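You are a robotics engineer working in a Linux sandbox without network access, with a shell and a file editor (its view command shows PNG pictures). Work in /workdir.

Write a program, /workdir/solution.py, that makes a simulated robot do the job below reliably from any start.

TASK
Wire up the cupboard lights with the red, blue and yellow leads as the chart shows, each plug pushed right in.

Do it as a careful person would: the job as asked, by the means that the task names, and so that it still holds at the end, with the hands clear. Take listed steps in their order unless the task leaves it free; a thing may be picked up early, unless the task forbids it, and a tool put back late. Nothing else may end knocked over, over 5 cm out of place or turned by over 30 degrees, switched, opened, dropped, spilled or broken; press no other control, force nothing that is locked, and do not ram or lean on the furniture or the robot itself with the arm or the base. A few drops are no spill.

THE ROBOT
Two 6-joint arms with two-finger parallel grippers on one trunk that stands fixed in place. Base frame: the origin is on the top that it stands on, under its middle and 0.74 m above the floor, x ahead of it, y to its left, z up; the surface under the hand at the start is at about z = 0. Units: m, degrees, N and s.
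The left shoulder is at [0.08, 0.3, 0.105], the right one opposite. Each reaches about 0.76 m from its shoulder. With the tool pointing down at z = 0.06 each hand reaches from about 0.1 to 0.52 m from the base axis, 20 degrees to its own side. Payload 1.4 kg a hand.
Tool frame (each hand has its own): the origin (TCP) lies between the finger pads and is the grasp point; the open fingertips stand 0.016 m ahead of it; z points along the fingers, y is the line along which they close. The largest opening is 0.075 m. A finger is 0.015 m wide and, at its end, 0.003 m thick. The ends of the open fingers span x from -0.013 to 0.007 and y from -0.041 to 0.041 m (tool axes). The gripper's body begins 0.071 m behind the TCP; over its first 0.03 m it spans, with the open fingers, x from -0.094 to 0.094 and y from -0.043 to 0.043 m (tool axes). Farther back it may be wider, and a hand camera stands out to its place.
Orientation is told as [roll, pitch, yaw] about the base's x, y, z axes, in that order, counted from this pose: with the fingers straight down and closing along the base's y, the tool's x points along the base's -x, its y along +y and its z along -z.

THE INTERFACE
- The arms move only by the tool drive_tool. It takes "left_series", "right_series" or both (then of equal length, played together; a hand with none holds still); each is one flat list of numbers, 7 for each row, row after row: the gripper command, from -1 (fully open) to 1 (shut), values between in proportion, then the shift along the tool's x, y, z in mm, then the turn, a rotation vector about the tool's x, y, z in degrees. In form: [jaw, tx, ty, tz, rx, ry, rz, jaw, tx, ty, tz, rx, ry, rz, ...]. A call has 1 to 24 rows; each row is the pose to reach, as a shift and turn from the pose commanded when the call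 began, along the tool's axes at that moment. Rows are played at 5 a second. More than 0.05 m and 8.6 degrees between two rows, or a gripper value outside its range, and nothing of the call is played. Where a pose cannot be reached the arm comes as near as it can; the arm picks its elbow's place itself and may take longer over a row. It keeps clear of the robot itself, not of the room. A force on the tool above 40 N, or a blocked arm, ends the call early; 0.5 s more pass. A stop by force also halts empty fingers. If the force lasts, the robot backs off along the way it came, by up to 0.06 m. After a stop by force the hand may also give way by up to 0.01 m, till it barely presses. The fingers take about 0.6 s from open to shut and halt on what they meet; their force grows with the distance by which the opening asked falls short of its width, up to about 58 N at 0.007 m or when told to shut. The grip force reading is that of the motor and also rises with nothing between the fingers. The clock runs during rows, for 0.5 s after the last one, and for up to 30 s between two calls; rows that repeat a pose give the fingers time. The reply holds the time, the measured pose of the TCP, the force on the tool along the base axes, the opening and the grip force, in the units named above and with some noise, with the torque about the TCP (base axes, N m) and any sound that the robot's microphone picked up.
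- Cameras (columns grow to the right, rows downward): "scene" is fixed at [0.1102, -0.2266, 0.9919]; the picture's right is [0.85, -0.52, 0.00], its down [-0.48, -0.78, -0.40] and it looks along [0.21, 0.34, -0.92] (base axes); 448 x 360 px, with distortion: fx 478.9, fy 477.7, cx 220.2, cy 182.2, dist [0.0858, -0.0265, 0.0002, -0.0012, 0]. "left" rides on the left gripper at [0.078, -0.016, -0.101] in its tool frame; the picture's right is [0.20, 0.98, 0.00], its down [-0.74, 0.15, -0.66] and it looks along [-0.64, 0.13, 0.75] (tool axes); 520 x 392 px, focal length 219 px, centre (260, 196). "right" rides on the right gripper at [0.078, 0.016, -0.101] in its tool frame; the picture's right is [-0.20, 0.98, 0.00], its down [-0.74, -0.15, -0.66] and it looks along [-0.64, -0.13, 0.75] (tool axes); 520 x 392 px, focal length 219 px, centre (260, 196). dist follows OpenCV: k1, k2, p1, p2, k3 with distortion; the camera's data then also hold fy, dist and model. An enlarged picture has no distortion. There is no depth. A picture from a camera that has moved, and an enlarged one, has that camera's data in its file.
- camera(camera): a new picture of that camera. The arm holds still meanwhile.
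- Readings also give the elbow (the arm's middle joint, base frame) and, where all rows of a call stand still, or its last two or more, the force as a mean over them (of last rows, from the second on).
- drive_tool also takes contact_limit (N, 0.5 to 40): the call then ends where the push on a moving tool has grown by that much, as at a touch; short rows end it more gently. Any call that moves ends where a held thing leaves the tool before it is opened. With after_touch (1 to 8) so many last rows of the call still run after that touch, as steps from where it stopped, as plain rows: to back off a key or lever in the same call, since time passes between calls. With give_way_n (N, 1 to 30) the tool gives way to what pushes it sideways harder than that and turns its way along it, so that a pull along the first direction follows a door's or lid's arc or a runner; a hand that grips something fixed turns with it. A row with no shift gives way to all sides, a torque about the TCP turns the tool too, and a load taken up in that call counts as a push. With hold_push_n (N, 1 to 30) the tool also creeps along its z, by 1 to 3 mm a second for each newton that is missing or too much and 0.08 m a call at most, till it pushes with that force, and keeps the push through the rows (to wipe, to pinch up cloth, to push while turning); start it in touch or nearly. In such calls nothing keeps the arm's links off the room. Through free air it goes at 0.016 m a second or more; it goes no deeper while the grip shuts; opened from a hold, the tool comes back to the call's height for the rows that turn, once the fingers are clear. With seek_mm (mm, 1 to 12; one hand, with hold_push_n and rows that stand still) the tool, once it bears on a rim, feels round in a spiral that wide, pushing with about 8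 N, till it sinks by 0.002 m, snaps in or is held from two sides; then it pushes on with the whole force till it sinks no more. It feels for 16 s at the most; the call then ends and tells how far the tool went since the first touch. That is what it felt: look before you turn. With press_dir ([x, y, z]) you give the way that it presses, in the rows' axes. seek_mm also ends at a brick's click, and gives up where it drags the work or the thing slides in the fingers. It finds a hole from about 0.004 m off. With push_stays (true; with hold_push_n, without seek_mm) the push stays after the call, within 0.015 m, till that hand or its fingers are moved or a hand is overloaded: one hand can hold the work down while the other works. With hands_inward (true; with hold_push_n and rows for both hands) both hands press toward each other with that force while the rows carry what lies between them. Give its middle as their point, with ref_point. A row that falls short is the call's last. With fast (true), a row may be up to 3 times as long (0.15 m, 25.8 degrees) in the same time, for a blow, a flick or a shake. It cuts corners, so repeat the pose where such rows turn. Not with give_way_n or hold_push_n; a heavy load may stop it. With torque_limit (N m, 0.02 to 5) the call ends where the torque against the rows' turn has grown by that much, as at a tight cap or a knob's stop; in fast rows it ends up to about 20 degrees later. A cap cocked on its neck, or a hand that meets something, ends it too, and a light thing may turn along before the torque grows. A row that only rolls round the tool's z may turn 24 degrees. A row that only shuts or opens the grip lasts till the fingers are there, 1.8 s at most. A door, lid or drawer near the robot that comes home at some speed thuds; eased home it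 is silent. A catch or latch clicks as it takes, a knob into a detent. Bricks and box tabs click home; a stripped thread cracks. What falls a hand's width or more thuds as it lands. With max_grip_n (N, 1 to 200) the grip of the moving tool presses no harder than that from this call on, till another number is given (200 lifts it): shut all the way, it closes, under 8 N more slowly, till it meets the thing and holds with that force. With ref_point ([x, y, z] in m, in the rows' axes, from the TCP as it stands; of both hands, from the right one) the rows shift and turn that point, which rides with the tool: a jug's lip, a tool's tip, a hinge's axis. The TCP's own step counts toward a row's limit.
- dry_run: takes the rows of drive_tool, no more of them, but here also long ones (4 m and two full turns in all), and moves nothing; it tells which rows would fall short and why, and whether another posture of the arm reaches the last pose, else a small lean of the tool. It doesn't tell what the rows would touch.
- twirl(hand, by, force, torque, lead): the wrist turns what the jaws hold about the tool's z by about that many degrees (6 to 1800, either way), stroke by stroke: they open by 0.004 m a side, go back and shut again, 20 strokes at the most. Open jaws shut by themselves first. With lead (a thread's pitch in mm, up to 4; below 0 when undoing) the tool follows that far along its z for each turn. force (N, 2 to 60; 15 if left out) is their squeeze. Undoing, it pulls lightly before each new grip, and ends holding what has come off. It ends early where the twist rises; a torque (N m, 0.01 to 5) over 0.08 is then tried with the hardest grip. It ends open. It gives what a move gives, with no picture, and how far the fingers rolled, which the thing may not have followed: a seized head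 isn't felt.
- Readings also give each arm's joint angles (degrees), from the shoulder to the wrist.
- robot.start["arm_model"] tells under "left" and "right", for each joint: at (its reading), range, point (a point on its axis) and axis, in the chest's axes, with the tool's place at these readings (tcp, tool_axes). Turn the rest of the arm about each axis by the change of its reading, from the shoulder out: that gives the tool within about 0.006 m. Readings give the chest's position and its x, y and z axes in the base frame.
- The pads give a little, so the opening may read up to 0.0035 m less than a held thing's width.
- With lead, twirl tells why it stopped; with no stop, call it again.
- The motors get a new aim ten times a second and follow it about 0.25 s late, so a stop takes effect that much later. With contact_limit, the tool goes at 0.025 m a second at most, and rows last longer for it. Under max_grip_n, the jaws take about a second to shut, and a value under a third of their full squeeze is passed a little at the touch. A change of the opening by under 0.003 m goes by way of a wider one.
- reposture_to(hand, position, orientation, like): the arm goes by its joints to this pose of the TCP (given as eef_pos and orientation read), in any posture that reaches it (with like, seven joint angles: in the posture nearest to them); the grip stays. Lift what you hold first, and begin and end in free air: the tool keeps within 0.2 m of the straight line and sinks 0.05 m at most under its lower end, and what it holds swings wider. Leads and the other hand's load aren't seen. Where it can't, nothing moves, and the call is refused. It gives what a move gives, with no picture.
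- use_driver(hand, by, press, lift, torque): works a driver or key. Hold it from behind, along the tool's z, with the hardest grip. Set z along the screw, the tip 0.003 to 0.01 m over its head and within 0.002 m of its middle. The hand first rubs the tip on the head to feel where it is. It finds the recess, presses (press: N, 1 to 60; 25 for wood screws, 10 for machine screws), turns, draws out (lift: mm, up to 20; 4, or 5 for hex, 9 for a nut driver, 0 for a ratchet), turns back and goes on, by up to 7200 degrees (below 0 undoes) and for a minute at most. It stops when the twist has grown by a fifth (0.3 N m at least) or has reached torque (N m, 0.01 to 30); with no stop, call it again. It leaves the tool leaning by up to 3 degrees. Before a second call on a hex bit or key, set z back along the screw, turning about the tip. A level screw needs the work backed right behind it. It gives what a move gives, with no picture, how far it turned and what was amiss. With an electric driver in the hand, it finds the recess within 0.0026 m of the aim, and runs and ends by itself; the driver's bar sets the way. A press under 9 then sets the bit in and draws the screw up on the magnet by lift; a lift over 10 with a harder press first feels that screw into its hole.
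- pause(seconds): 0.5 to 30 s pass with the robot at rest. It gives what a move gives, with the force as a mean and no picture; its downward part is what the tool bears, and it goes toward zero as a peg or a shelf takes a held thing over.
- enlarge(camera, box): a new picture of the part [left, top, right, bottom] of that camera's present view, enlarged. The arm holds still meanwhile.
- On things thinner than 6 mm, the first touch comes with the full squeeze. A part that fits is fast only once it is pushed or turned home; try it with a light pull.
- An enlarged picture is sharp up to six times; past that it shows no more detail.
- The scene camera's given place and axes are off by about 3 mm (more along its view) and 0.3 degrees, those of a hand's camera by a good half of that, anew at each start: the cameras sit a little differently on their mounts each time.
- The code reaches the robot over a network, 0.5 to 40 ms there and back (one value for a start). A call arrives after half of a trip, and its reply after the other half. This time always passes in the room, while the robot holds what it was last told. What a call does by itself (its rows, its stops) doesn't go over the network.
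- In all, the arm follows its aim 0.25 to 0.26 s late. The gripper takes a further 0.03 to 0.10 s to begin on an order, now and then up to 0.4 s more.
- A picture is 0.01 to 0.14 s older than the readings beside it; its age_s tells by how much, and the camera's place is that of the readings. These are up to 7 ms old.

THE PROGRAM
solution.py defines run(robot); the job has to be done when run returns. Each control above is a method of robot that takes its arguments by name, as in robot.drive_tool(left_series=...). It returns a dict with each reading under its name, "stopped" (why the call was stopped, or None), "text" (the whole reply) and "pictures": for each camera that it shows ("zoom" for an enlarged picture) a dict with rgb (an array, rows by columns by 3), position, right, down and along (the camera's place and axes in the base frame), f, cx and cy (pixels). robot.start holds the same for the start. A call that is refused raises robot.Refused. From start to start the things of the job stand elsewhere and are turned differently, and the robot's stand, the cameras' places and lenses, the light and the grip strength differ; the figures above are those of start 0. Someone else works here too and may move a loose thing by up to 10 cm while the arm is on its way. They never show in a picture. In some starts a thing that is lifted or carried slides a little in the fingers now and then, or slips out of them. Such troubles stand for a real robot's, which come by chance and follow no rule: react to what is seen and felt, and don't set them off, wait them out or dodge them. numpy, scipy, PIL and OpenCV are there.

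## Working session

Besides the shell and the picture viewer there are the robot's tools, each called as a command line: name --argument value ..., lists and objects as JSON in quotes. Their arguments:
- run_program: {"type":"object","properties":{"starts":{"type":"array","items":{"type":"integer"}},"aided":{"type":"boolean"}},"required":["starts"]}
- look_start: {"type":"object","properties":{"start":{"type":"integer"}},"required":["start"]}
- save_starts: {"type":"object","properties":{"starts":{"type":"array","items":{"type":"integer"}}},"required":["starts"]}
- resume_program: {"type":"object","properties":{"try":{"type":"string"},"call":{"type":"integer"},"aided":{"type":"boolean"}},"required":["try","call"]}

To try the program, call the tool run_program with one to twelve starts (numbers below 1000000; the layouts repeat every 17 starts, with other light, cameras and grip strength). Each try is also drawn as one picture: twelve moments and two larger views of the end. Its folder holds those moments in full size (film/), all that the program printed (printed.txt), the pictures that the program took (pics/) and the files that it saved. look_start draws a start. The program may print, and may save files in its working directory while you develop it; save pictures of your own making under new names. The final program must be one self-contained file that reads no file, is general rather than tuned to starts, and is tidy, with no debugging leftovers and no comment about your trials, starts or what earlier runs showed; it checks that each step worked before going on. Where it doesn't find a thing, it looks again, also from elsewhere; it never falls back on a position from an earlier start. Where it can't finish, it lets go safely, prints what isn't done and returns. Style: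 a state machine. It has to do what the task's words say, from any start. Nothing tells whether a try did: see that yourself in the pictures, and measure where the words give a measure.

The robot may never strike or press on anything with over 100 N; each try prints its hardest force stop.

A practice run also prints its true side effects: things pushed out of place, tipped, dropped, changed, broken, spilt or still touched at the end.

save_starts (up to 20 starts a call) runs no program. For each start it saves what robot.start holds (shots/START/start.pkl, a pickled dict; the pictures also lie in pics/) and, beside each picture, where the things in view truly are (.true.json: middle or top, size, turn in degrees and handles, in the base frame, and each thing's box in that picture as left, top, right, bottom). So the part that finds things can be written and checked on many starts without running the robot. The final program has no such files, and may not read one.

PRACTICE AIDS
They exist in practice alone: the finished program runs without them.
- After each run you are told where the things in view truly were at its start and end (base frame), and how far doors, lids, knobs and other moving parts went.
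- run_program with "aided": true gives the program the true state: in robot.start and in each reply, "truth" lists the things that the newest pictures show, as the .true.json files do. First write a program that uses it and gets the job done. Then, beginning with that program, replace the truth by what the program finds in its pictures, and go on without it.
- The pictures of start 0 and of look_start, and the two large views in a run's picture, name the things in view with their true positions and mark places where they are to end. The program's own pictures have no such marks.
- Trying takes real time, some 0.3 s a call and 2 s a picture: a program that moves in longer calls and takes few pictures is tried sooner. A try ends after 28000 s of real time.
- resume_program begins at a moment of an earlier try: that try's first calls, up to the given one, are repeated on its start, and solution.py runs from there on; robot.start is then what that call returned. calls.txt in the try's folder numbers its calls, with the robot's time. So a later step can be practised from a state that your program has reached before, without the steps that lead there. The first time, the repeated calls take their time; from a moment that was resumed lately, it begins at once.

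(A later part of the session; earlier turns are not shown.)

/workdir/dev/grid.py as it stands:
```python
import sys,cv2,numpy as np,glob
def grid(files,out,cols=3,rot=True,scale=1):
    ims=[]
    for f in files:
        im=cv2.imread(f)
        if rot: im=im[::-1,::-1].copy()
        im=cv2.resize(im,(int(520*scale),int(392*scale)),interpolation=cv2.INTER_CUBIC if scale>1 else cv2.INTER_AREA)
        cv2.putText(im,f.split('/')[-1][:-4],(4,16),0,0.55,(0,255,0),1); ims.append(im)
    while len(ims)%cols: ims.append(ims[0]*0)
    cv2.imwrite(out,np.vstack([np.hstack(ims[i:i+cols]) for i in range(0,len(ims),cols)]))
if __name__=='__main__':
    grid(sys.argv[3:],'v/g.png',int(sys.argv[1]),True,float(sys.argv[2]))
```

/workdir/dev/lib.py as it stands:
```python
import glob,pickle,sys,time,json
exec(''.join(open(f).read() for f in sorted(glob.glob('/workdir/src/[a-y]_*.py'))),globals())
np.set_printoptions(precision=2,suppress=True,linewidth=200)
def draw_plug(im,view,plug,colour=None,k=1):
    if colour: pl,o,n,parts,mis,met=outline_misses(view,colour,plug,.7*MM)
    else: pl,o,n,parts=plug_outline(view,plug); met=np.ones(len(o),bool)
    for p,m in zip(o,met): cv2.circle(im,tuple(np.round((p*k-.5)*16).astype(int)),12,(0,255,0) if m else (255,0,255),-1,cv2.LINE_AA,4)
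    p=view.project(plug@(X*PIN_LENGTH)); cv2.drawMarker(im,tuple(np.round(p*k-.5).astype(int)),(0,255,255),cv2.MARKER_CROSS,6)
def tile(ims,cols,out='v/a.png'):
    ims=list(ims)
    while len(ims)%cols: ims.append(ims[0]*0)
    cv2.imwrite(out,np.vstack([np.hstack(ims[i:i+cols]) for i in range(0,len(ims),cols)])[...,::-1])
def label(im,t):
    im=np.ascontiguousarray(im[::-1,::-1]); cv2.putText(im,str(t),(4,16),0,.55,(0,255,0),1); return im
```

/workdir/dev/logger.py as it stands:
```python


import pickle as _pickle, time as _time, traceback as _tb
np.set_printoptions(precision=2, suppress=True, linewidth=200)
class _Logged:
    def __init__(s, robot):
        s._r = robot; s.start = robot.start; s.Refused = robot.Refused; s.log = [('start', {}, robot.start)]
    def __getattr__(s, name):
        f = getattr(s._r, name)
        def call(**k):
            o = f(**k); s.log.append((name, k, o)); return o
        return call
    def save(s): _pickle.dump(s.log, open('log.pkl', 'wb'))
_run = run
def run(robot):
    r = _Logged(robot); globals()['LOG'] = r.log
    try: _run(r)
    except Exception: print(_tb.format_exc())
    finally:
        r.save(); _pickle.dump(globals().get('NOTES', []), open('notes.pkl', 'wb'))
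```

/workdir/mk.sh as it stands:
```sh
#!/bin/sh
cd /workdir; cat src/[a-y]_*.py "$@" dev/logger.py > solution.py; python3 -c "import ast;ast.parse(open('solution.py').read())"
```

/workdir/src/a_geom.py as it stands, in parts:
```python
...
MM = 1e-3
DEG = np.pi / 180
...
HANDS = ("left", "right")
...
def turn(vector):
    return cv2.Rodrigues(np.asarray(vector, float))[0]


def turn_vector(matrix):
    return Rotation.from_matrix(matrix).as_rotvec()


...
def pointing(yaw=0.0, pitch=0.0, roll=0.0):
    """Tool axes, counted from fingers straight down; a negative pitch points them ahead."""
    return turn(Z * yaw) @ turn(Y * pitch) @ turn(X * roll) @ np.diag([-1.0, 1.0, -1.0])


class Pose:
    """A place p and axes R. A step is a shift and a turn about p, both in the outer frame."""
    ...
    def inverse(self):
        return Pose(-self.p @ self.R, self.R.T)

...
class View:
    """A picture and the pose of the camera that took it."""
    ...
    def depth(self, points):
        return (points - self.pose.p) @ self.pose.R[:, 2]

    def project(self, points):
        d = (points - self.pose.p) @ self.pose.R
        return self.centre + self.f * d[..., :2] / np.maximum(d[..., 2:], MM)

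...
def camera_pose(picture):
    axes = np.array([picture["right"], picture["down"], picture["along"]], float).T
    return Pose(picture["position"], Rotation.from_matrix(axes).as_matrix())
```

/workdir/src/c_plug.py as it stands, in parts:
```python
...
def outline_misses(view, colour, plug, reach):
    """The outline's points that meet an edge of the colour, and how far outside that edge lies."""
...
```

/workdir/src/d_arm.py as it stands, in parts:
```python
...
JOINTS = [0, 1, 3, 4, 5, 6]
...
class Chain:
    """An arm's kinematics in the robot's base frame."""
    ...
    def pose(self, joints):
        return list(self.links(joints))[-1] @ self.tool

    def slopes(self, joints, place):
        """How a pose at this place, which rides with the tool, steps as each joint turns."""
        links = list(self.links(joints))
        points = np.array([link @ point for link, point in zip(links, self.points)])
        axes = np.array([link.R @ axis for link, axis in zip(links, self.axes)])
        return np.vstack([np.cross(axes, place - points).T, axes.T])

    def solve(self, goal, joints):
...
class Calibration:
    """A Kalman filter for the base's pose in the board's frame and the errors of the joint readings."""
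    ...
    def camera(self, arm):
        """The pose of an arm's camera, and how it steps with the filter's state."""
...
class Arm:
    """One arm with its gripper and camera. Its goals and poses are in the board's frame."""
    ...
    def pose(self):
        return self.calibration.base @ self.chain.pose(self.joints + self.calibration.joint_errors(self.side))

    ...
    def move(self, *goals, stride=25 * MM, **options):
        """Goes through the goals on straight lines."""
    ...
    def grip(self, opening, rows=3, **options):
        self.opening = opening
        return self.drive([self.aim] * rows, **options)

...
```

View /workdir/v/g.png

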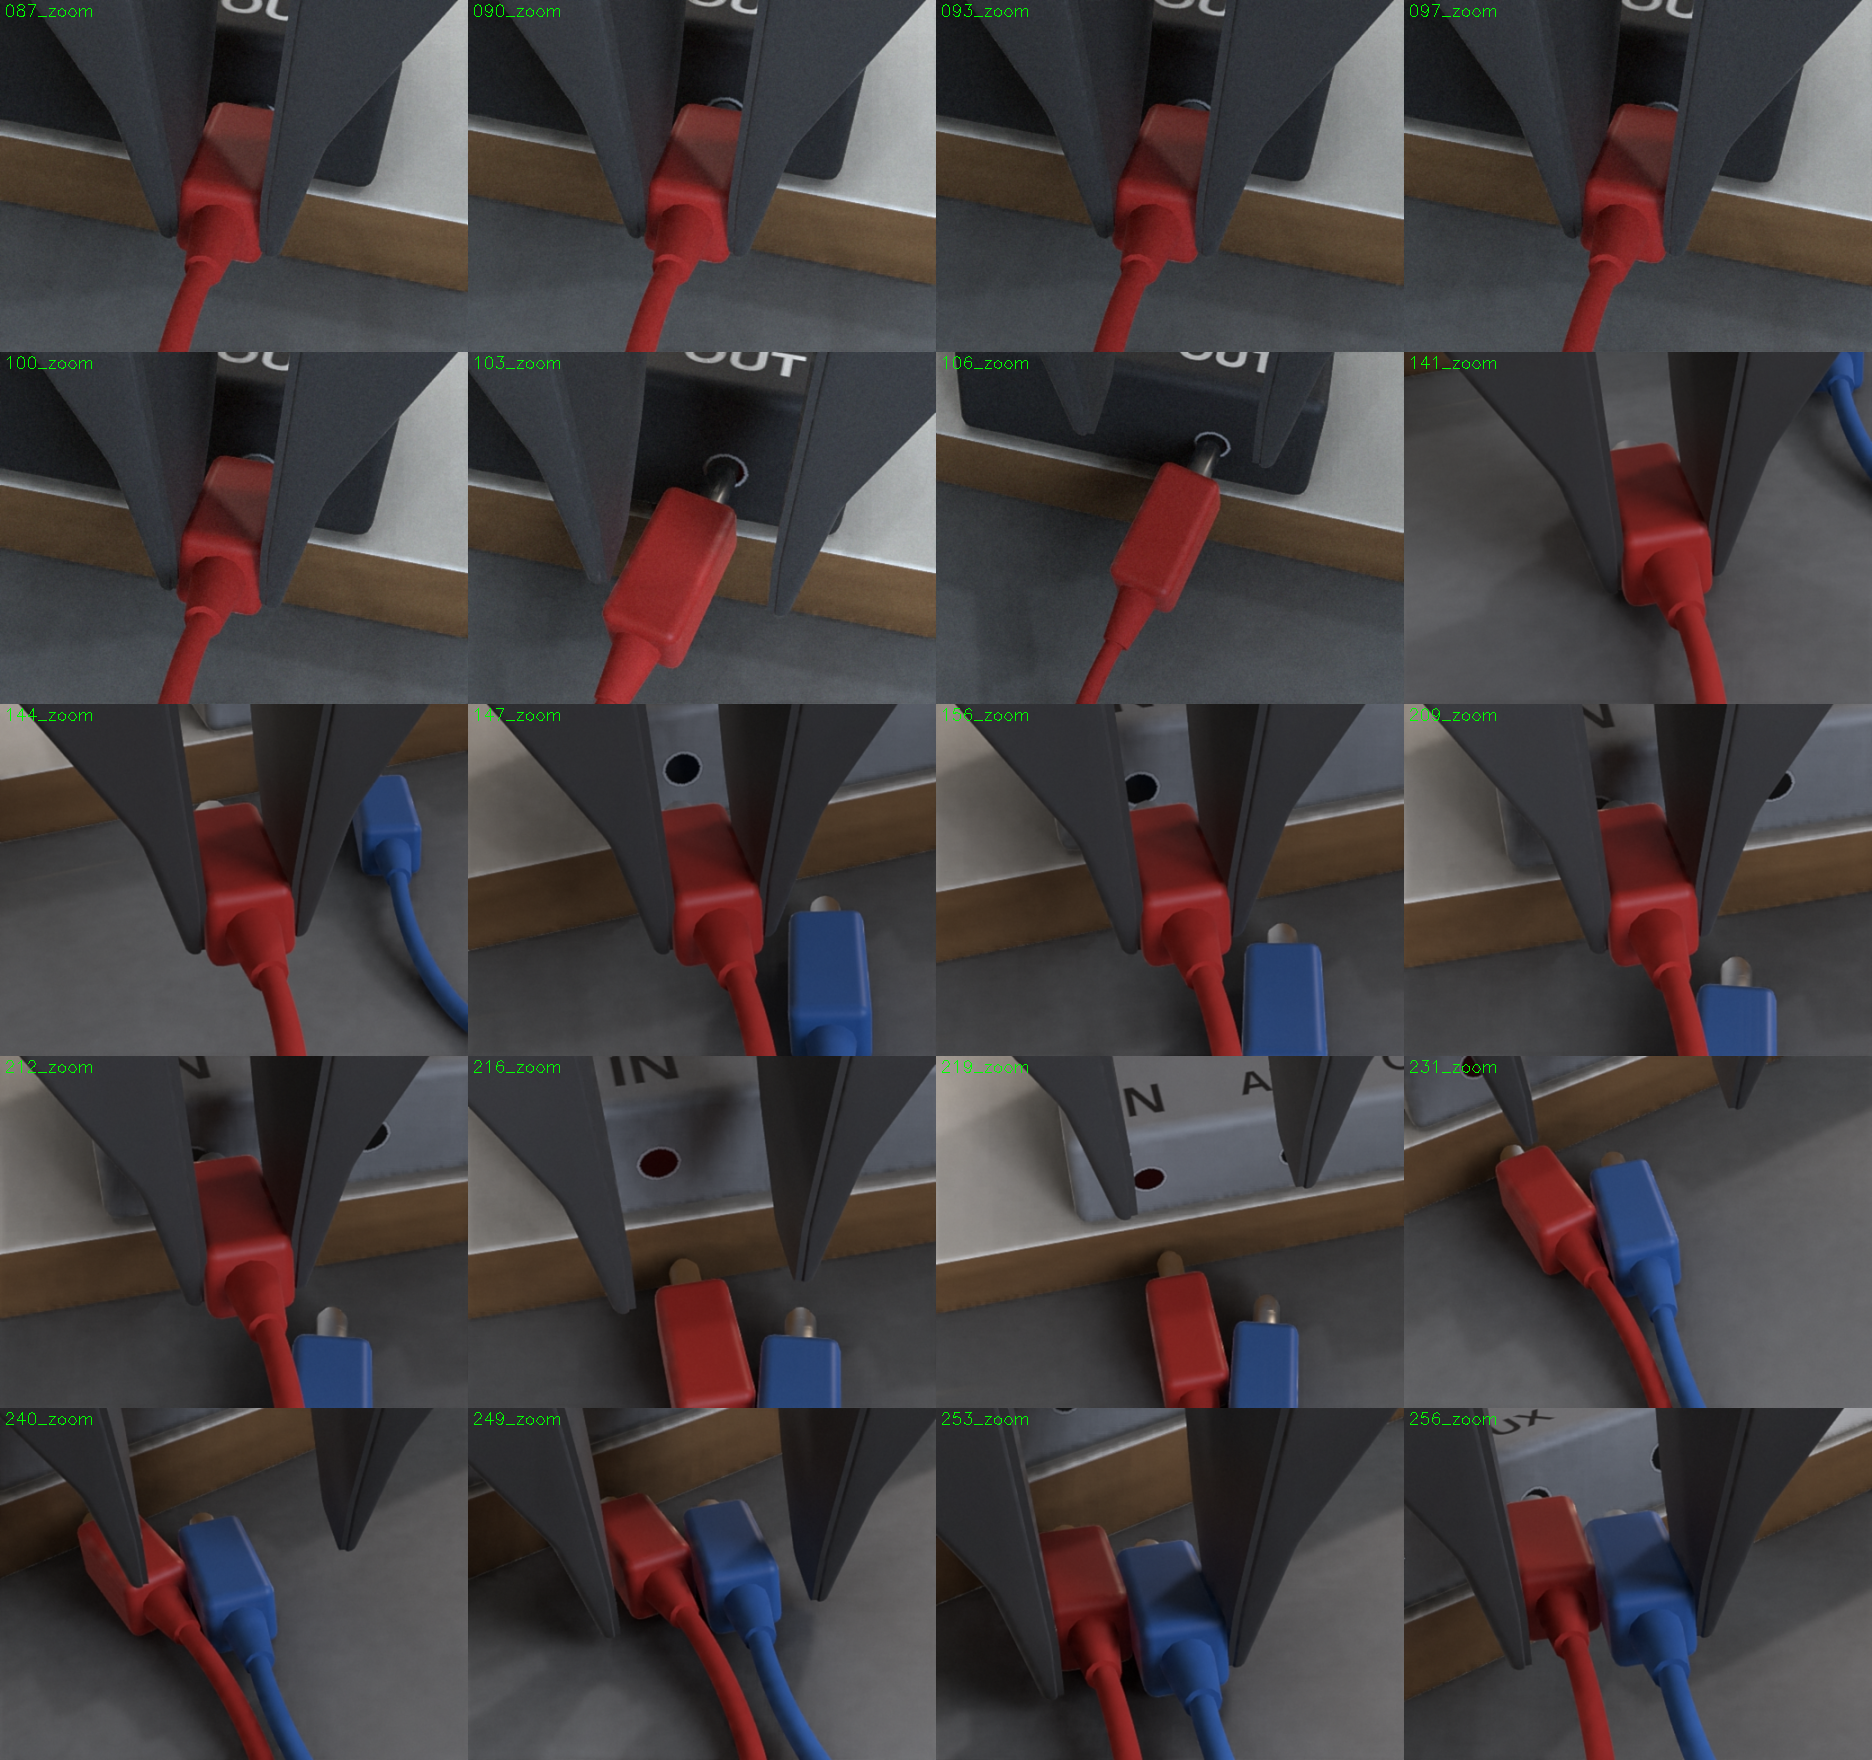

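```bash
cd /workdir && cat > dev/stiff.py <<'E'
import sys; sys.path.insert(0,'dev')
from lib import *
log=pickle.load(open(sys.argv[1]+'/log.pkl','rb')); st=log[0][2]
for h in HANDS:
    ch=Chain(st['arm_model'][h],st['chest position'])
    def rd(o):
        r,p,y=np.array(o[h+'_orientation'])*DEG; return Pose(o[h+'_eef_pos'],pointing(y,p,r))
    cmd=rd(st); A=[];W=[];qp=ch.zero;qcp=qp
    for i,(n,k,o) in enumerate(log):
        if h+'_series' not in k: continue
        r=np.array(k[h+'_series'][-6:]); cmd=cmd@Pose(r[:3]*MM,turn(r[3:]*DEG))
        q=ch.solve(rd(o),np.array(o[h+'_joint angles'])[JOINTS]*DEG); qc=ch.solve(cmd,q)
        J=ch.slopes(q,rd(o).p); w=np.r_[o[h+'_contact_force'],o[h+'_moment']]
        A.append(-np.linalg.inv(J.T)*(qc-q)); W.append(w)
        if h=='left' and i<97: print(i,o['clock'],'dcmd',(qc-qcp)/DEG,'dq',(q-qp)/DEG,'lag',(qc-q)/DEG,w)
        qp=q;qcp=qc
    A=np.array(A);W=np.array(W)
    for sl in (slice(0,3),slice(3,6)):
        a=A[:,sl].reshape(-1,6); w=W[:,sl].ravel(); c=np.linalg.lstsq(a,w,rcond=None)[0]; print(h,c,(a@c-w).std(),w.std())
print(log[83][2]['text'])
E
python3 dev/stiff.py runs/006_start14
```

```text
2 2.4 dcmd [ 10.76 -43.07  52.59 -22.58   0.57  15.04] dq [ 10.47 -42.8   51.94 -21.69  -0.1   14.3 ] lag [ 0.28 -0.27  0.66 -0.9   0.67  0.74] [ 3.3   0.9   2.6  -0.01  0.05 -0.04]
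4 4.2 dcmd [  2.13  -3.11   8.59 -12.28   9.02  21.24] dq [  1.97  -2.59   8.35 -12.2    8.9   21.13] lag [ 0.44 -0.79  0.9  -0.98  0.79  0.85] [ 3.3   0.6   2.1   0.02  0.09 -0.09]
5 5.2 dcmd [-0.76 -0.83  1.02 -0.    0.    0.  ] dq [-0.31 -1.13  1.38 -0.44  0.13  0.23] lag [-0.01 -0.5   0.54 -0.54  0.65  0.62] [ 1.2  -0.1   1.2  -0.01  0.11 -0.05]
6 6.1 dcmd [ 0.6  -0.71  0.12 -0.   -0.   -0.  ] dq [ 0.27 -0.27  0.06 -0.12  0.1   0.18] lag [ 0.32 -0.94  0.6  -0.42  0.55  0.44] [ 3.6   0.3   0.9  -0.04  0.01 -0.04]
7 7.1 dcmd [ 0.1  -0.26  0.21 -0.   -0.   -0.  ] dq [ 0.   -0.44  0.03  0.05  0.02 -0.08] lag [ 0.42 -0.75  0.77 -0.47  0.53  0.52] [ 3.8   1.    0.7  -0.03  0.04 -0.05]
8 8.0 dcmd [ 0.13  1.68  0.12 -0.    0.    0.  ] dq [ 0.09  0.27  0.48 -0.06  0.07  0.04] lag [ 0.46  0.66  0.41 -0.41  0.46  0.48] [-0.1   2.    2.7  -0.04  0.11 -0.05]
9 9.0 dcmd [ 0.1  -1.63 -1.31  0.   -0.   -0.  ] dq [ 0.01  0.01 -0.11  0.06 -0.05  0.1 ] lag [ 0.55 -0.98 -0.78 -0.47  0.51  0.38] [ 0.8   1.3  -2.    0.    0.07  0.  ]
12 10.1 dcmd [ 0.2   5.48  3.73 -5.24  0.66  2.33] dq [ 0.11  4.41  2.53 -5.17  0.3   1.5 ] lag [ 0.65  0.1   0.41 -0.55  0.88  1.21] [ 0.2   0.7   2.    0.01  0.1  -0.05]
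13 11.0 dcmd [ 0.28 -3.2   1.09 -0.   -0.   -0.  ] dq [ 0.32 -2.26  0.89 -0.29  0.29  0.5 ] lag [ 0.6  -0.84  0.61 -0.25  0.59  0.71] [ 4.   -0.5   1.2   0.01  0.07 -0.06]
14 12.0 dcmd [ 0.1  -0.52  0.41 -0.   -0.   -0.  ] dq [ 0.11 -0.49  0.37 -0.07  0.11  0.15] lag [ 0.59 -0.88  0.66 -0.19  0.47  0.56] [ 3.1   1.    1.3  -0.01  0.1  -0.07]
15 12.9 dcmd [ 0.05 -0.16  0.14 -0.    0.    0.  ] dq [ 0.27 -0.35 -0.02  0.11  0.02  0.1 ] lag [ 0.37 -0.69  0.82 -0.3   0.45  0.46] [ 3.2   0.2   1.8  -0.03  0.02 -0.09]
16 13.9 dcmd [-0.85  1.65  0.08 -0.   -0.   -0.  ] dq [-0.36  0.16  0.3  -0.06 -0.   -0.05] lag [-0.12  0.81  0.59 -0.24  0.45  0.51] [-1.   -1.    2.4   0.01  0.01 -0.05]
17 14.8 dcmd [ 0.53  0.1  -1.38  0.    0.    0.  ] dq [ 0.33  0.35 -0.01 -0.06  0.04  0.09] lag [ 0.07  0.55 -0.78 -0.18  0.41  0.42] [-2.8   1.5  -0.6  -0.02 -0.02 -0.07]
20 15.9 dcmd [-0.88  3.74  2.15 -3.96 -1.71 -2.73] dq [-0.46  3.42  0.53 -2.56 -0.72 -1.43] lag [-0.35  0.87  0.84 -1.59 -0.58 -0.88] [-0.4  -1.3   1.8   0.07  0.03  0.06]
21 16.8 dcmd [-0.21 -1.8   0.14  0.   -0.   -0.  ] dq [-0.38 -0.17  0.25 -0.52 -0.12 -0.54] lag [-0.18 -0.77  0.73 -1.07 -0.46 -0.34] [ 2.5  -1.8  -0.9   0.05  0.01  0.05]
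22 17.8 dcmd [ 0.59 -0.44  0.35 -0.   -0.   -0.  ] dq [ 0.2  -0.72  0.15 -0.05 -0.16 -0.12] lag [ 0.21 -0.48  0.93 -1.02 -0.3  -0.22] [ 3.5  -1.5   0.3   0.03  0.05  0.06]
23 18.7 dcmd [-0.63  1.35  0.26 -0.    0.   -0.  ] dq [-0.2   0.23  0.28 -0.   -0.    0.1 ] lag [-0.22  0.63  0.92 -1.01 -0.3  -0.32] [-0.7  -1.4   2.9   0.07  0.06  0.04]
26 20.2 dcmd [-0. -0. -0.  0. -0. -0.] dq [ 0.05  0.11 -0.    0.02  0.01 -0.02] lag [-0.27  0.51  0.92 -1.03 -0.31 -0.31] [-0.2  -1.3   2.5   0.03  0.05  0.04]
29 21.4 dcmd [-0.01 -4.27 -7.15 10.56 -0.   -0.01] dq [-0.29 -3.24 -5.5   8.58 -0.05 -0.12] lag [ 0.01 -0.51 -0.73  0.94 -0.26 -0.2 ] [-1.   -1.5  -2.3   0.01 -0.09  0.05]
32 23.5 dcmd [ 14.59  24.36 -18.26  -6.24  -4.9   -5.64] dq [ 14.86  23.   -17.92  -4.31  -4.75  -5.41] lag [-0.27  0.84 -1.07 -0.98 -0.4  -0.42] [-4.8   1.1  -2.7   0.02  0.06  0.06]
35 24.6 dcmd [-0.94  1.45 -1.76  3.56 -1.02 -1.84] dq [-1.13  1.18 -1.7   1.9  -1.   -1.82] lag [-0.07  1.11 -1.13  0.68 -0.42 -0.44] [-5.2   1.3  -0.6   0.01 -0.08  0.06]
36 25.6 dcmd [ 0.01  0.74 -1.05  0.   -0.    0.  ] dq [-0.05  1.25 -1.55  0.33 -0.18 -0.14] lag [-0.01  0.59 -0.63  0.35 -0.24 -0.3 ] [-5.    2.7  -1.6   0.01 -0.08  0.05]
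37 26.5 dcmd [-0.31 -1.78  1.42 -0.   -0.   -0.  ] dq [ 0.05 -0.1   0.01  0.05  0.15  0.04] lag [-0.36 -1.09  0.78  0.3  -0.39 -0.34] [ 3.1  -2.6  -1.    0.   -0.05  0.02]
38 27.4 dcmd [-0.02 -0.17  0.14 -0.   -0.   -0.  ] dq [-0.04 -0.06  0.18 -0.03 -0.06 -0.02] lag [-0.35 -1.2   0.74  0.33 -0.33 -0.31] [ 4.4  -2.1  -0.5   0.02 -0.08  0.03]
39 28.4 dcmd [-0.02 -0.14 -0.01  0.   -0.    0.  ] dq [ 0.01 -0.32  0.16  0.07  0.08  0.09] lag [-0.37 -1.02  0.57  0.26 -0.41 -0.4 ] [ 4.1  -3.3   0.5   0.02 -0.05  0.05]
40 29.4 dcmd [ 0.02  1.93 -1.41  0.    0.    0.  ] dq [-0.23  0.03  0.11 -0.11 -0.17 -0.11] lag [-0.12  0.88 -0.95  0.37 -0.24 -0.29] [-3.    0.4  -2.    0.02 -0.02  0.01]
43 30.4 dcmd [-0.57 -2.12 -0.08 -2.37 -1.58  0.01] dq [-0.54 -0.17 -0.11 -0.9  -1.24  0.07] lag [-0.15 -1.08 -0.91 -1.1  -0.58 -0.36] [-0.5  -0.9  -2.1   0.05  0.01  0.03]
44 31.4 dcmd [-0.16 -0.42  1.92  0.    0.    0.  ] dq [-0.06 -0.21  0.07 -0.27 -0.16 -0.2 ] lag [-0.26 -1.29  0.94 -0.83 -0.42 -0.16] [ 3.5  -3.4   0.5   0.02  0.06  0.  ]
45 32.3 dcmd [-0.07 -0.41  0.6  -0.    0.    0.  ] dq [-0.06 -0.9   1.09 -0.19  0.01  0.04] lag [-0.27 -0.8   0.44 -0.64 -0.43 -0.19] [ 4.3  -3.1   0.2   0.03  0.04  0.03]
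46 33.3 dcmd [ 0.01  1.85 -1.37  0.    0.    0.  ] dq [-0.15  0.13  0.03 -0.29 -0.02  0.04] lag [-0.11  0.92 -0.96 -0.35 -0.4  -0.23] [-3.3   0.2  -0.8   0.07  0.05  0.05]
47 34.2 dcmd [ 0.52  0.04 -0.09 -0.   -0.   -0.  ] dq [ 0.3   0.    0.02 -0.02 -0.   -0.  ] lag [ 0.11  0.96 -1.07 -0.33 -0.4  -0.23] [-3.9   2.2  -0.6   0.04  0.06  0.03]
48 35.2 dcmd [-0.51  0.01 -0.08  0.    0.    0.  ] dq [-0.34  0.24 -0.28  0.04 -0.04 -0.13] lag [-0.06  0.73 -0.86 -0.37 -0.36 -0.09] [-4.7   1.7  -1.7   0.03  0.01  0.03]
51 36.3 dcmd [ 0.63  0.84 -1.21  3.55 -0.81 -1.55] dq [ 0.27  0.61 -0.94  2.56 -0.88 -1.27] lag [ 0.3   0.96 -1.14  0.62 -0.29 -0.38] [-3.7   1.6  -1.8   0.   -0.06  0.04]
52 37.2 dcmd [-0.94  0.59 -1.06  0.    0.    0.  ] dq [-0.28  0.75 -1.28  0.14  0.08 -0.13] lag [-0.36  0.8  -0.91  0.48 -0.37 -0.25] [-4.1   1.   -1.7  -0.01 -0.03  0.06]
53 38.2 dcmd [-0.05 -1.75  1.6  -0.   -0.   -0.  ] dq [-0.32 -0.22  0.47  0.02 -0.17 -0.08] lag [-0.08 -0.72  0.22  0.46 -0.2  -0.17] [ 3.   -2.6   1.2   0.01 -0.03  0.07]
54 39.1 dcmd [ 0.53  1.58 -1.22  0.    0.   -0.  ] dq [ 0.28  0.16 -0.07 -0.04  0.11  0.08] lag [ 0.17  0.69 -0.93  0.5  -0.31 -0.25] [-2.6   0.7  -1.5   0.   -0.06  0.04]
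55 40.1 dcmd [-0.03 -0.03 -0.28 -0.   -0.    0.  ] dq [ 0.07  0.02 -0.03  0.   -0.01 -0.02] lag [ 0.06  0.64 -1.18  0.5  -0.3  -0.22] [-3.9   1.8  -2.6  -0.03 -0.03 -0.02]
56 41.0 dcmd [-0.43 -1.57 -0.25 -0.   -0.   -0.  ] dq [-0.32 -0.11 -0.52  0.13 -0.08 -0.07] lag [-0.06 -0.83 -0.91  0.37 -0.22 -0.16] [-0.7  -0.7  -3.   -0.01 -0.06  0.03]
59 42.1 dcmd [0.   1.68 0.16 1.03 0.   0.  ] dq [-0.03  0.13 -0.09  0.63 -0.02  0.05] lag [-0.03  0.72 -0.66  0.77 -0.2  -0.21] [-3.3   0.   -1.5   0.01 -0.06  0.05]
62 43.2 dcmd [-0.25  0.57 -0.63  0.05 -0.06 -0.24] dq [-0.09  0.23 -0.19  0.23  0.06 -0.07] lag [-0.19  1.05 -1.09  0.59 -0.32 -0.38] [-4.7   0.2  -1.1   0.03 -0.06  0.04]
65 44.3 dcmd [-0.25  0.57 -0.63  0.05 -0.06 -0.24] dq [-0.02  0.57 -0.59  0.07  0.03 -0.21] lag [-0.41  1.05 -1.13  0.56 -0.42 -0.41] [-5.1  -0.3  -1.2  -0.02 -0.08  0.09]
68 45.4 dcmd [-0.25  0.57 -0.63  0.05 -0.06 -0.24] dq [-0.24  0.55 -0.54 -0.01 -0.06 -0.23] lag [-0.43  1.07 -1.21  0.62 -0.43 -0.42] [-4.9   1.5  -0.8  -0.02 -0.13  0.05]
71 46.5 dcmd [-0.25  0.57 -0.63  0.05 -0.06 -0.24] dq [-0.4   0.69 -0.8   0.11 -0.1  -0.39] lag [-0.27  0.95 -1.03  0.55 -0.39 -0.27] [-4.8   0.1  -1.    0.03 -0.06  0.04]
74 47.6 dcmd [-0.25  0.57 -0.63  0.05 -0.06 -0.24] dq [-0.14  0.6  -0.68  0.3  -0.06 -0.21] lag [-0.38  0.92 -0.98  0.29 -0.4  -0.3 ] [-4.1   1.   -1.9   0.   -0.09  0.05]
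77 48.7 dcmd [-0.25  0.57 -0.63  0.05 -0.06 -0.24] dq [-0.17  0.7  -0.54  0.29 -0.29 -0.21] lag [-0.46  0.78 -1.07  0.05 -0.17 -0.33] [-5.6   1.6  -1.3   0.03 -0.04  0.05]
80 49.8 dcmd [-0.33  0.76 -0.84  0.06 -0.09 -0.32] dq [-0.11  0.76 -0.79  0.8  -0.34 -0.21] lag [-0.68  0.78 -1.11 -0.69  0.08 -0.43] [-5.8   1.8  -1.9   0.02 -0.05  0.05]
83 50.9 dcmd [-0.33  0.76 -0.84  0.06 -0.09 -0.32] dq [-0.31  0.6  -0.76  0.65 -0.44 -0.34] lag [-0.7   0.93 -1.19 -1.28  0.44 -0.41] [-7.8   1.5  -1.5  -0.01 -0.06  0.01]
86 52.0 dcmd [-0.41  0.94 -1.04  0.08 -0.11 -0.4 ] dq [-0.4   0.91 -1.17  1.04 -0.58 -0.41] lag [-0.71  0.97 -1.06 -2.24  0.91 -0.4 ] [-7.2   0.1   0.2   0.01 -0.06  0.06]
89 53.0 dcmd [ 0.71 -0.97  1.06  2.24 -0.91  0.4 ] dq [ 0.1  -0.08  0.01  0.11 -0.11  0.11] lag [-0.1   0.08 -0.01 -0.11  0.11 -0.11] [-0.7  -0.5   0.5   0.02  0.04 -0.01]
92 54.5 dcmd [ 0.  0. -0.  0.  0.  0.] dq [-0.02  0.01 -0.01  0.   -0.   -0.02] lag [-0.08  0.06  0.   -0.11  0.12 -0.09] [-0.8   0.2   0.9   0.   -0.01 -0.03]
95 55.8 dcmd [ 1.15 -4.94 -5.66 10.21  0.97  2.37] dq [ 0.93 -4.11 -5.32  9.51  0.64  1.79] lag [ 0.15 -0.76 -0.33  0.58  0.45  0.49] [ 1.1   1.1  -1.2  -0.07 -0.07 -0.04]
left [30.1  33.66 37.92  1.3   2.98  7.74] 0.8089536309496308 2.454186737878497
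left [ 0.52 -0.35  1.91  2.1   0.69  4.98] 0.03213337801836437 0.048525429325826194
right [56.5  37.46 39.15  2.23 -2.82  2.42] 0.9031965561169542 3.3091572864915517
right [5.27 0.19 1.32 0.69 1.56 4.29] 0.03475328915717439 0.04850113362870041
clock: 50.9
left_eef_pos: [0.3438, 0.1509, 0.0489]
left_orientation: [-6.7, -10.6, 2.9]
left_contact_force: [-7.8, 1.5, -1.5]
left_moment: [-0.01, -0.06, 0.01]
left_finger_gap: 0.0118
left_grasp_force: 54.0
left_joint angles: [23.6, 9.9, 0.0, 110.7, 46.9, 88.7, 26.0]
left_elbow: [0.12, 0.2739, 0.3652]
right_eef_pos: [0.3978, -0.2954, 0.1219]
right_orientation: [0.5, 1.2, -0.4]
right_contact_force: [0.1, 0.3, -0.3]
right_moment: [0.02, -0.04, 0.0]
right_finger_gap: 0.0751
right_grasp_force: 0.0
right_joint angles: [0.4, 25.9, 0.0, 73.5, 81.7, 89.5, 0.8]
right_elbow: [0.195, -0.2991, 0.3419]
left joints allow a turn about the tool's z of: [150.0, -90.0]
chest position: [0.0001, 0.0, 0.1051]
chest axes: [[1.0, 0.0, 0.0], [0.0, 1.0, 0.0], [0.0, 0.0, 1.0]]
```

```bash
cd /workdir && sed -n 70,125p runs/006_start14/printed.txt | grep held | cut -c1-190
cat > dev/x2.py <<'E'

NOTES=[]
def run(robot):
    cal=Calibration(Pose([0,0,0]))
    L,R=[Arm(robot,h,cal) for h in HANDS]
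    L.opening=13*MM
    L.move(Pose([.28,.2,.11],pointing(0,0)),Pose([.28,.06,.06],pointing(0,0)))
    R.move(Pose([.28,-.25,.12],pointing(0,-10*DEG)),Pose([.28,-.1,.075],pointing(90*DEG,-25*DEG)))
    def shot(a):
        robot.camera(camera=a.hand)
    for yaw in (0,90,45):
        L.move(Pose([.28,.06,.06],pointing(yaw*DEG,0))); L.grip(L.opening,6); shot(R)
        whole=View(R.picture,cal.camera(R)[0]); c=whole.project(L.pose@[0,0,-.02]); print(c)
        robot.enlarge(camera='right',box=[int(c[0]-65),int(c[1]-49),int(c[0]+65),int(c[1]+49)])
    for o in (0,13,30,75):
        L.grip(o*MM,6); shot(L); robot.enlarge(camera='left',box=[130,98,390,294])
E
./mk.sh dev/x2.py
```

```text
   held0 [-16.05   1.62  18.4 ]
   held [-18.48  -0.7   18.65] [-0.15 -2.35  0.99] 0.71 0.62 [1.24 0.33 0.6  1.11 1.69 0.49] board [-81.4  -42.43   6.45] [-1.17 -2.54 -3.67] 0
   held [-19.56  -0.86  19.76] [-0.44 -3.61  0.69] 0.72 0.66 [1.23 0.34 0.6  1.14 1.77 0.53] board [-80.44 -46.74  35.01] [-1.97 -3.6  -3.25] 0
   held [-20.36  -1.13  20.56] [-0.47 -5.09  0.87] 0.72 0.63 [1.22 0.25 0.68 1.22 1.81 0.5 ] board [-23.27 -77.    29.5 ] [ 0.67 -1.89  0.47] 0
   held [-21.43  -1.44  21.62] [-0.7  -6.73  0.91] 0.68 0.58 [1.17 0.26 0.72 1.2  1.88 0.46] board [-15.14 -80.88  29.47] [-0.04 -0.63  0.98] 0
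   held [-21.97  -1.52  22.16] [-0.93 -7.66  0.73] 0.71 0.57 [1.13 0.3  0.74 1.18 2.02 0.46] board [-11.95 -80.65  29.56] [ 0.36 -0.09 -1.06] 0
   held [-22.17  -1.61  22.35] [-1.01 -7.87  0.92] 0.70 0.57 [1.15 0.29 0.76 1.23 1.92 0.47] board [-12.56 -82.04  28.19] [-0.58  0.43  0.9 ] 0
   held [-22.29  -1.63  22.46] [-1.18 -8.15  0.93] 0.69 0.55 [1.13 0.29 0.76 1.21 1.92 0.47] board [-15.44 -85.02  27.8 ] [-1.07  0.87  0.91] 0
   held [-22.47  -1.7   22.65] [-1.07 -8.4   0.94] 0.69 0.55 [1.13 0.28 0.76 1.21 1.94 0.47] board [-13.86 -84.92  29.3 ] [-1.07  0.52  0.75] 0
   held [-22.46  -1.68  22.62] [-1.16 -8.44  0.91] 0.68 0.54 [1.12 0.28 0.75 1.2  1.95 0.47] board [-10.55 -85.06  30.19] [-0.92  0.41  0.62] 0
   held [-22.53  -1.64  22.66] [-1.18 -8.92  0.73] 0.67 0.51 [1.13 0.29 0.77 1.21 2.1  0.51] board [ -7.34 -84.98  29.99] [-1.01 -0.06  0.8 ] 0
   held [-22.86  -1.78  22.98] [-1.04 -9.3   0.8 ] 0.64 0.49 [1.14 0.31 0.77 1.19 2.12 0.55] board [ -3.97 -84.95  29.45] [-1.16 -0.48  0.71] 0
   held [-23.22  -1.78  23.34] [ -0.79 -10.15   0.42] 0.68 0.48 [1.14 0.3  0.78 1.19 2.24 0.56] board [ -3.47 -84.81  28.79] [-1.68 -1.07  1.07] 0
   held [-23.24  -1.86  23.37] [ -0.97 -10.1    0.66] 0.68 0.48 [1.13 0.31 0.79 1.22 2.23 0.59] board [ -3.35 -85.07  28.37] [-1.41 -0.47  1.04] 0
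   held [-23.42  -1.9   23.55] [ -0.71 -10.41   0.55] 0.68 0.49 [1.12 0.29 0.8  1.19 2.21 0.54] board [ -3.18 -85.05  28.09] [-1.71 -0.01  1.29] 0
   held [-23.61  -1.97  23.73] [ -0.87 -10.71   0.65] 0.67 0.48 [1.11 0.29 0.81 1.24 2.25 0.55] board [ -2.87 -85.16  26.08] [-1.62  0.47  1.46] 0
   held [-23.66  -1.93  23.77] [ -1.   -10.94   0.53] 0.67 0.51 [1.13 0.28 0.85 1.3  2.33 0.53] board [ -2.84 -85.11  26.04] [-1.55  1.2   2.18] 0
   held [-23.62  -1.93  23.72] [ -1.02 -10.8    0.59] 0.68 0.49 [1.12 0.27 0.87 1.32 2.3  0.52] board [ -2.83 -85.18  25.95] [-1.54  2.35  2.41] 0
   held [-23.74  -2.07  23.83] [ -0.79 -10.85   0.81] 0.66 0.52 [1.1  0.28 0.85 1.28 2.25 0.52] board [ -2.97 -85.29  25.78] [-1.68  2.38  2.16] 0
   held [-25.07   1.06  22.72] [-2.16 -9.89  1.06] 0.22 0.12 [2.21 1.02 1.99 4.01 4.72 2.22] board [ -1.82 -82.1   27.12] [-0.25  3.32  2.28] 0
```

run_program --starts '[14]' --aided true

```text
start 14: the program ran to its end; ended at 31 s after 27 calls; force stops 0; side effects: none; picture: runs/007_start14/film.png
truly, at the start (base frame, m): red link lead middle [0.221, 0.145, 0.003]; red plug middle [0.278, 0.257, 0.007], turned -139.0 degrees; red plug middle [0.283, 0.032, 0.007], turned 147.0 degrees; blue link lead middle [0.265, -0.057, 0.003]; blue plug middle [0.335, -0.032, 0.007], turned -165.0 degrees; blue plug middle [0.297, -0.127, 0.007], turned 116.0 degrees; yellow link lead middle [0.182, 0.018, 0.002]; yellow plug middle [0.212, 0.281, 0.007], turned -133.0 degrees; yellow plug middle [0.332, -0.197, 0.007], turned 166.0 degrees; steel face plate middle [0.472, -0.297, 0.04], turned -92.0 degrees; orange cross screwdriver middle [0.341, 0.395, 0.093], turned 0.0 degrees; grid frame middle [0.297, -0.297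, 0.04], turned -88.0 degrees; brown fuse carrier middle [0.457, -0.421, 0.016], turned -90.0 degrees; red fuse carrier middle [0.457, -0.465, 0.016], turned -90.0 degrees; brown fuse carrier middle [0.513, -0.465, 0.016], turned -90.0 degrees; wiring chart middle [0.633, 0.073, 0.133], turned -97.0 degrees
truly, at the end (base frame, m): red link lead middle [0.221, 0.145, 0.003]; red plug middle [0.278, 0.257, 0.007], turned -139.0 degrees; red plug middle [0.283, 0.032, 0.007], turned 147.0 degrees; blue link lead middle [0.265, -0.057, 0.003]; blue plug middle [0.335, -0.032, 0.007], turned -165.0 degrees; blue plug middle [0.297, -0.127, 0.007], turned 116.0 degrees; yellow link lead middle [0.182, 0.018, 0.002]; yellow plug middle [0.212, 0.281, 0.007], turned -133.0 degrees; grid frame middle [0.297, -0.297, 0.04], turned -88.0 degrees; steel face plate middle [0.472, -0.297, 0.04], turned -92.0 degrees; hinge screw middle [0.24, 0.395, 0.018], turned 0.0 degrees; orange cross screwdriver middle [0.341, 0.395, 0.093], turned 0.0 degrees; wiring chart middle [0.633, 0.073, 0.133], turned -97.0 degrees
[287.56 246.52]
[281.5  245.39]
[289.6  247.95]
```

```bash
cd /workdir && python3 dev/grid.py 3 1.25 $(ls runs/007_start14/pics/*zoom.png | sed -n '1,7p') $(ls runs/007_start14/pics/*right.png | sed -n '2,3p')
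```

```text
(no output)
```

View /workdir/v/g.png

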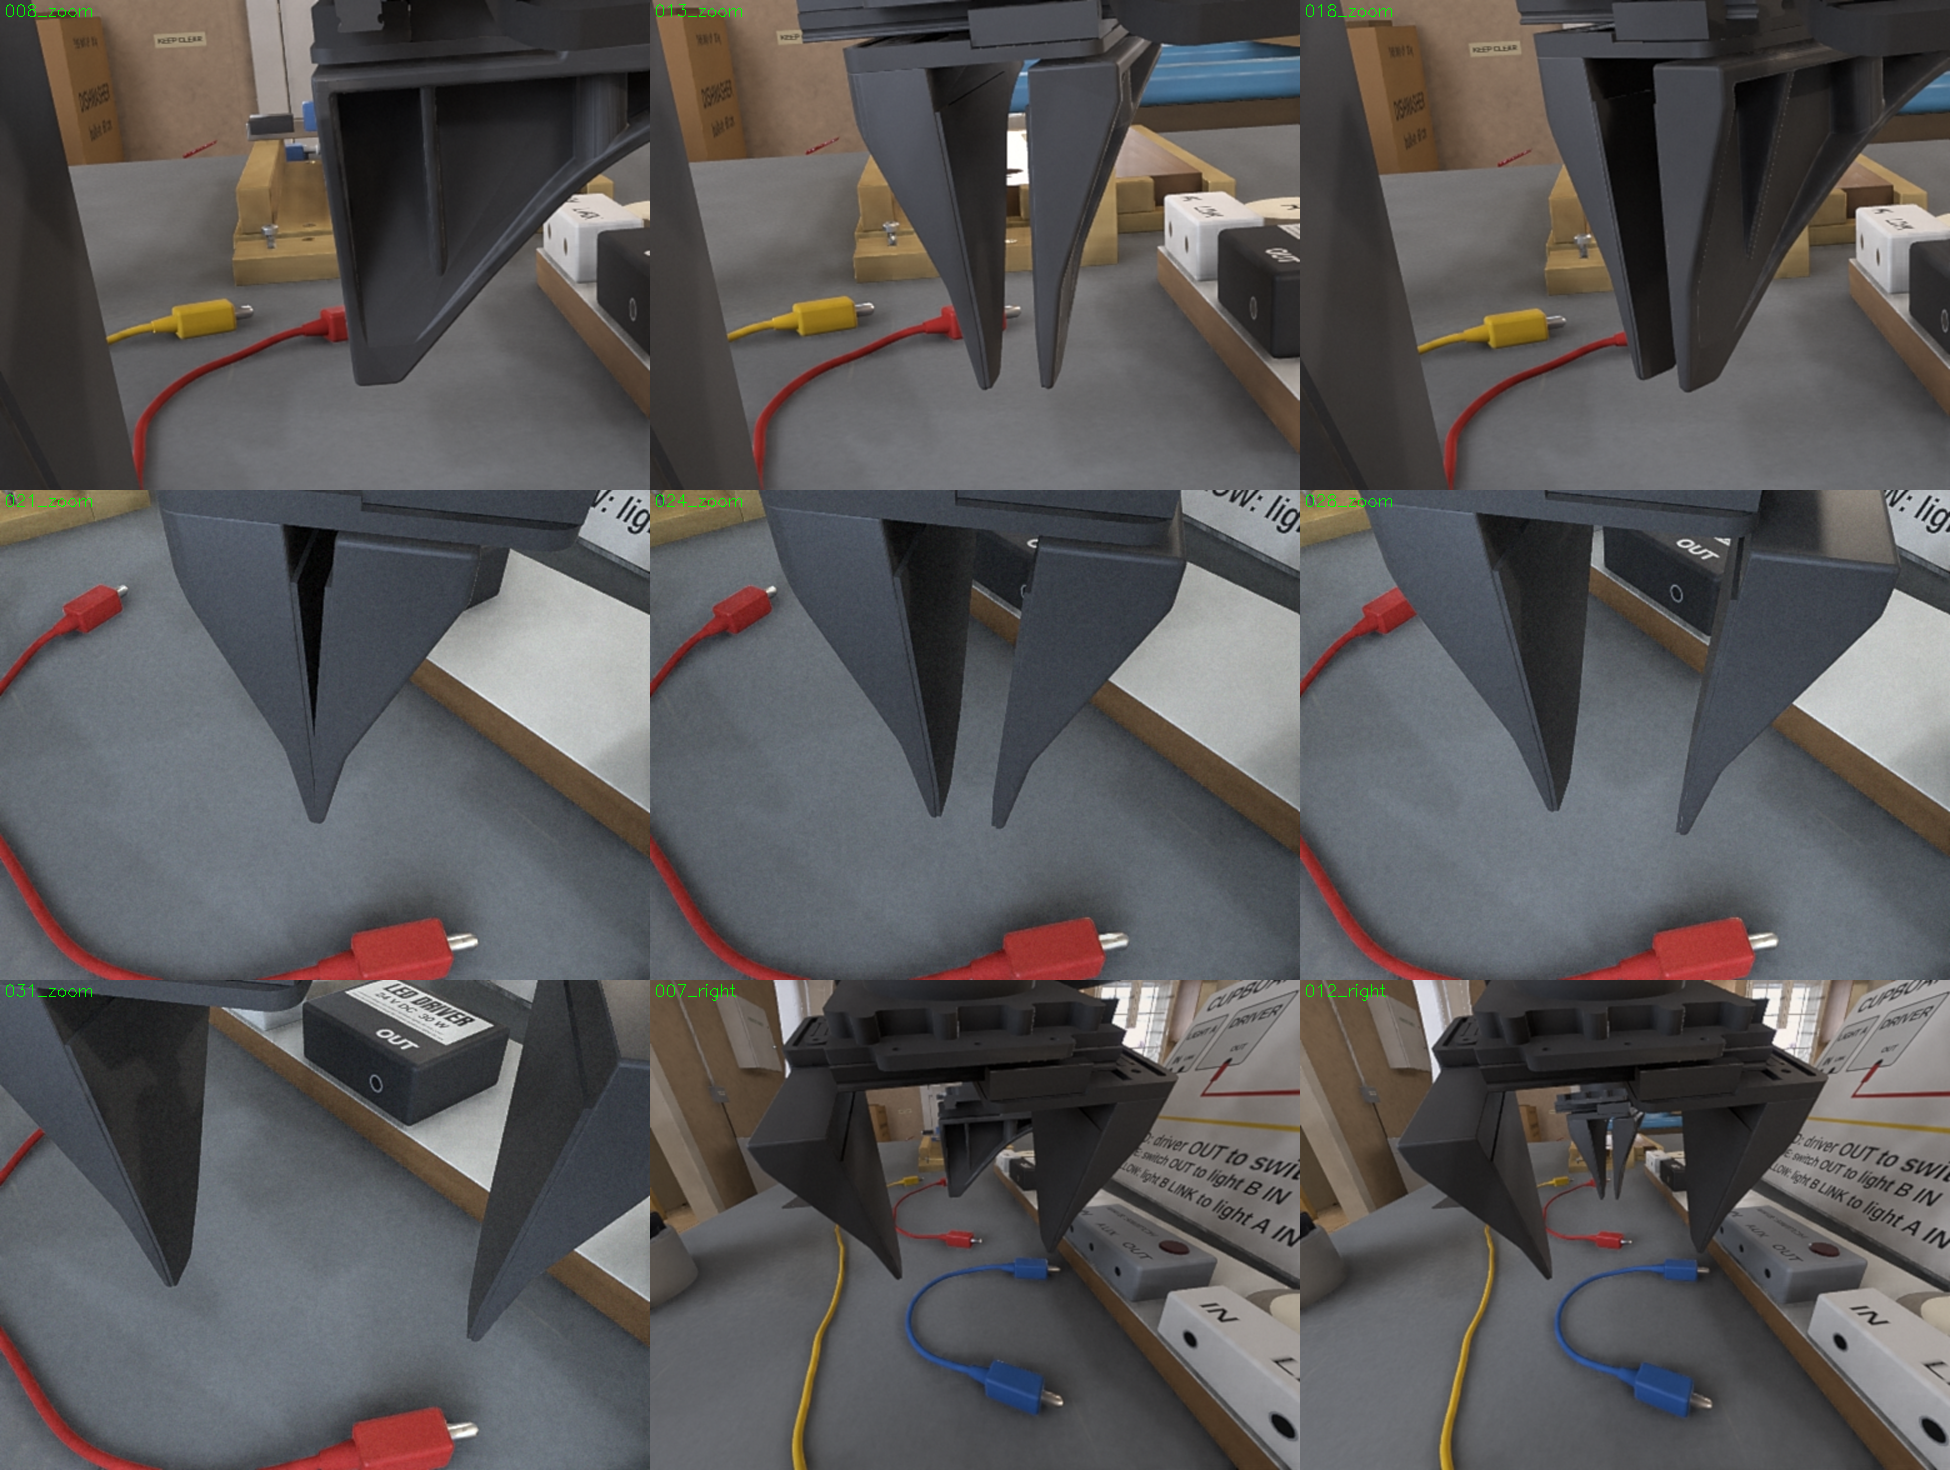

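```bash
cd /workdir && cat > dev/fing.py <<'E'
import sys; sys.path.insert(0,'dev')
from lib import *
log=pickle.load(open('runs/007_start14/log.pkl','rb'))
class R: start=log[0][2]
a=Arm(R,'left',Calibration(Pose([0,0,0]))); print(a.mount.p/MM,a.mount.R)
z=[e[2]['pictures']['zoom'] for e in log if e[0]=='enlarge'][-1]; w=[e[2]['pictures']['left'] for e in log if e[0]=='camera'][-1]
rel=camera_pose(w).inverse()@camera_pose(z); print(rel.p,turn_vector(rel.R),z['f'],z['cx'],z['cy'])
v=View(z,a.mount@rel)
def back(px,y):
    u=np.array([520-px[0]/1.25,392-px[1]/1.25]); d=v.pose.R@np.r_[(u-v.centre)/v.f,1]; return (v.pose.p+d*(y-v.pose.p[1])/d[1])/MM
for p in ((174,305),(191,277),(208,30),(0,55),(90,190)): print(p,back(p,.0375))
print(back((470,357),-.0375))
log=pickle.load(open('runs/006_start14/log.pkl','rb')); N=pickle.load(open('runs/006_start14/notes.pkl','rb'))
ims=[]
for n in N:
    if n['call'] in (11,19,25,108,116,124,127,130,133):
        v=View(log[n['call']][2]['pictures']['zoom'],Pose(*n['pose'])); p=Pose(*n['plug']); sc=v.f/v.depth(p.p)*MM
        px=v.project(p@(-X*.018)); w=24*sc; K=620/(2*w)
        M=np.array([[K,0,310-K*(px[0]-.5)],[0,K,310-K*(px[1]-.5)]])
        im=cv2.warpAffine(v.rgb.astype(np.uint8),M,(620,620),flags=cv2.INTER_CUBIC)
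        pl,o,nn,parts,mis,met=outline_misses(v,'red',p,.7*MM)
        for q,m in zip(o,met): cv2.circle(im,tuple(np.round(((q-px)*K+310)*16).astype(int)),16,(0,255,0) if m else (255,0,255),-1,cv2.LINE_AA,4)
        ims.append(label(im,n['call']))
tile(ims,3)
E
python3 dev/fing.py
```

```text
[  77.25  -16.09 -101.46] [[ 0.2  -0.74 -0.64]
 [ 0.98  0.15  0.13]
 [ 0.   -0.66  0.75]]Traceback (most recent call last):
  File "/workdir/dev/fing.py", line 6, in <module>
    z=[e[2]['pictures']['zoom'] for e in log if e[0]=='enlarge'][-1]; w=[e[2]['pictures']['left'] for e in log if e[0]=='camera'][-1]
                                                                         ~~~~~~~~~~~~~~~~^^^^^^^^
KeyError: 'left'
```

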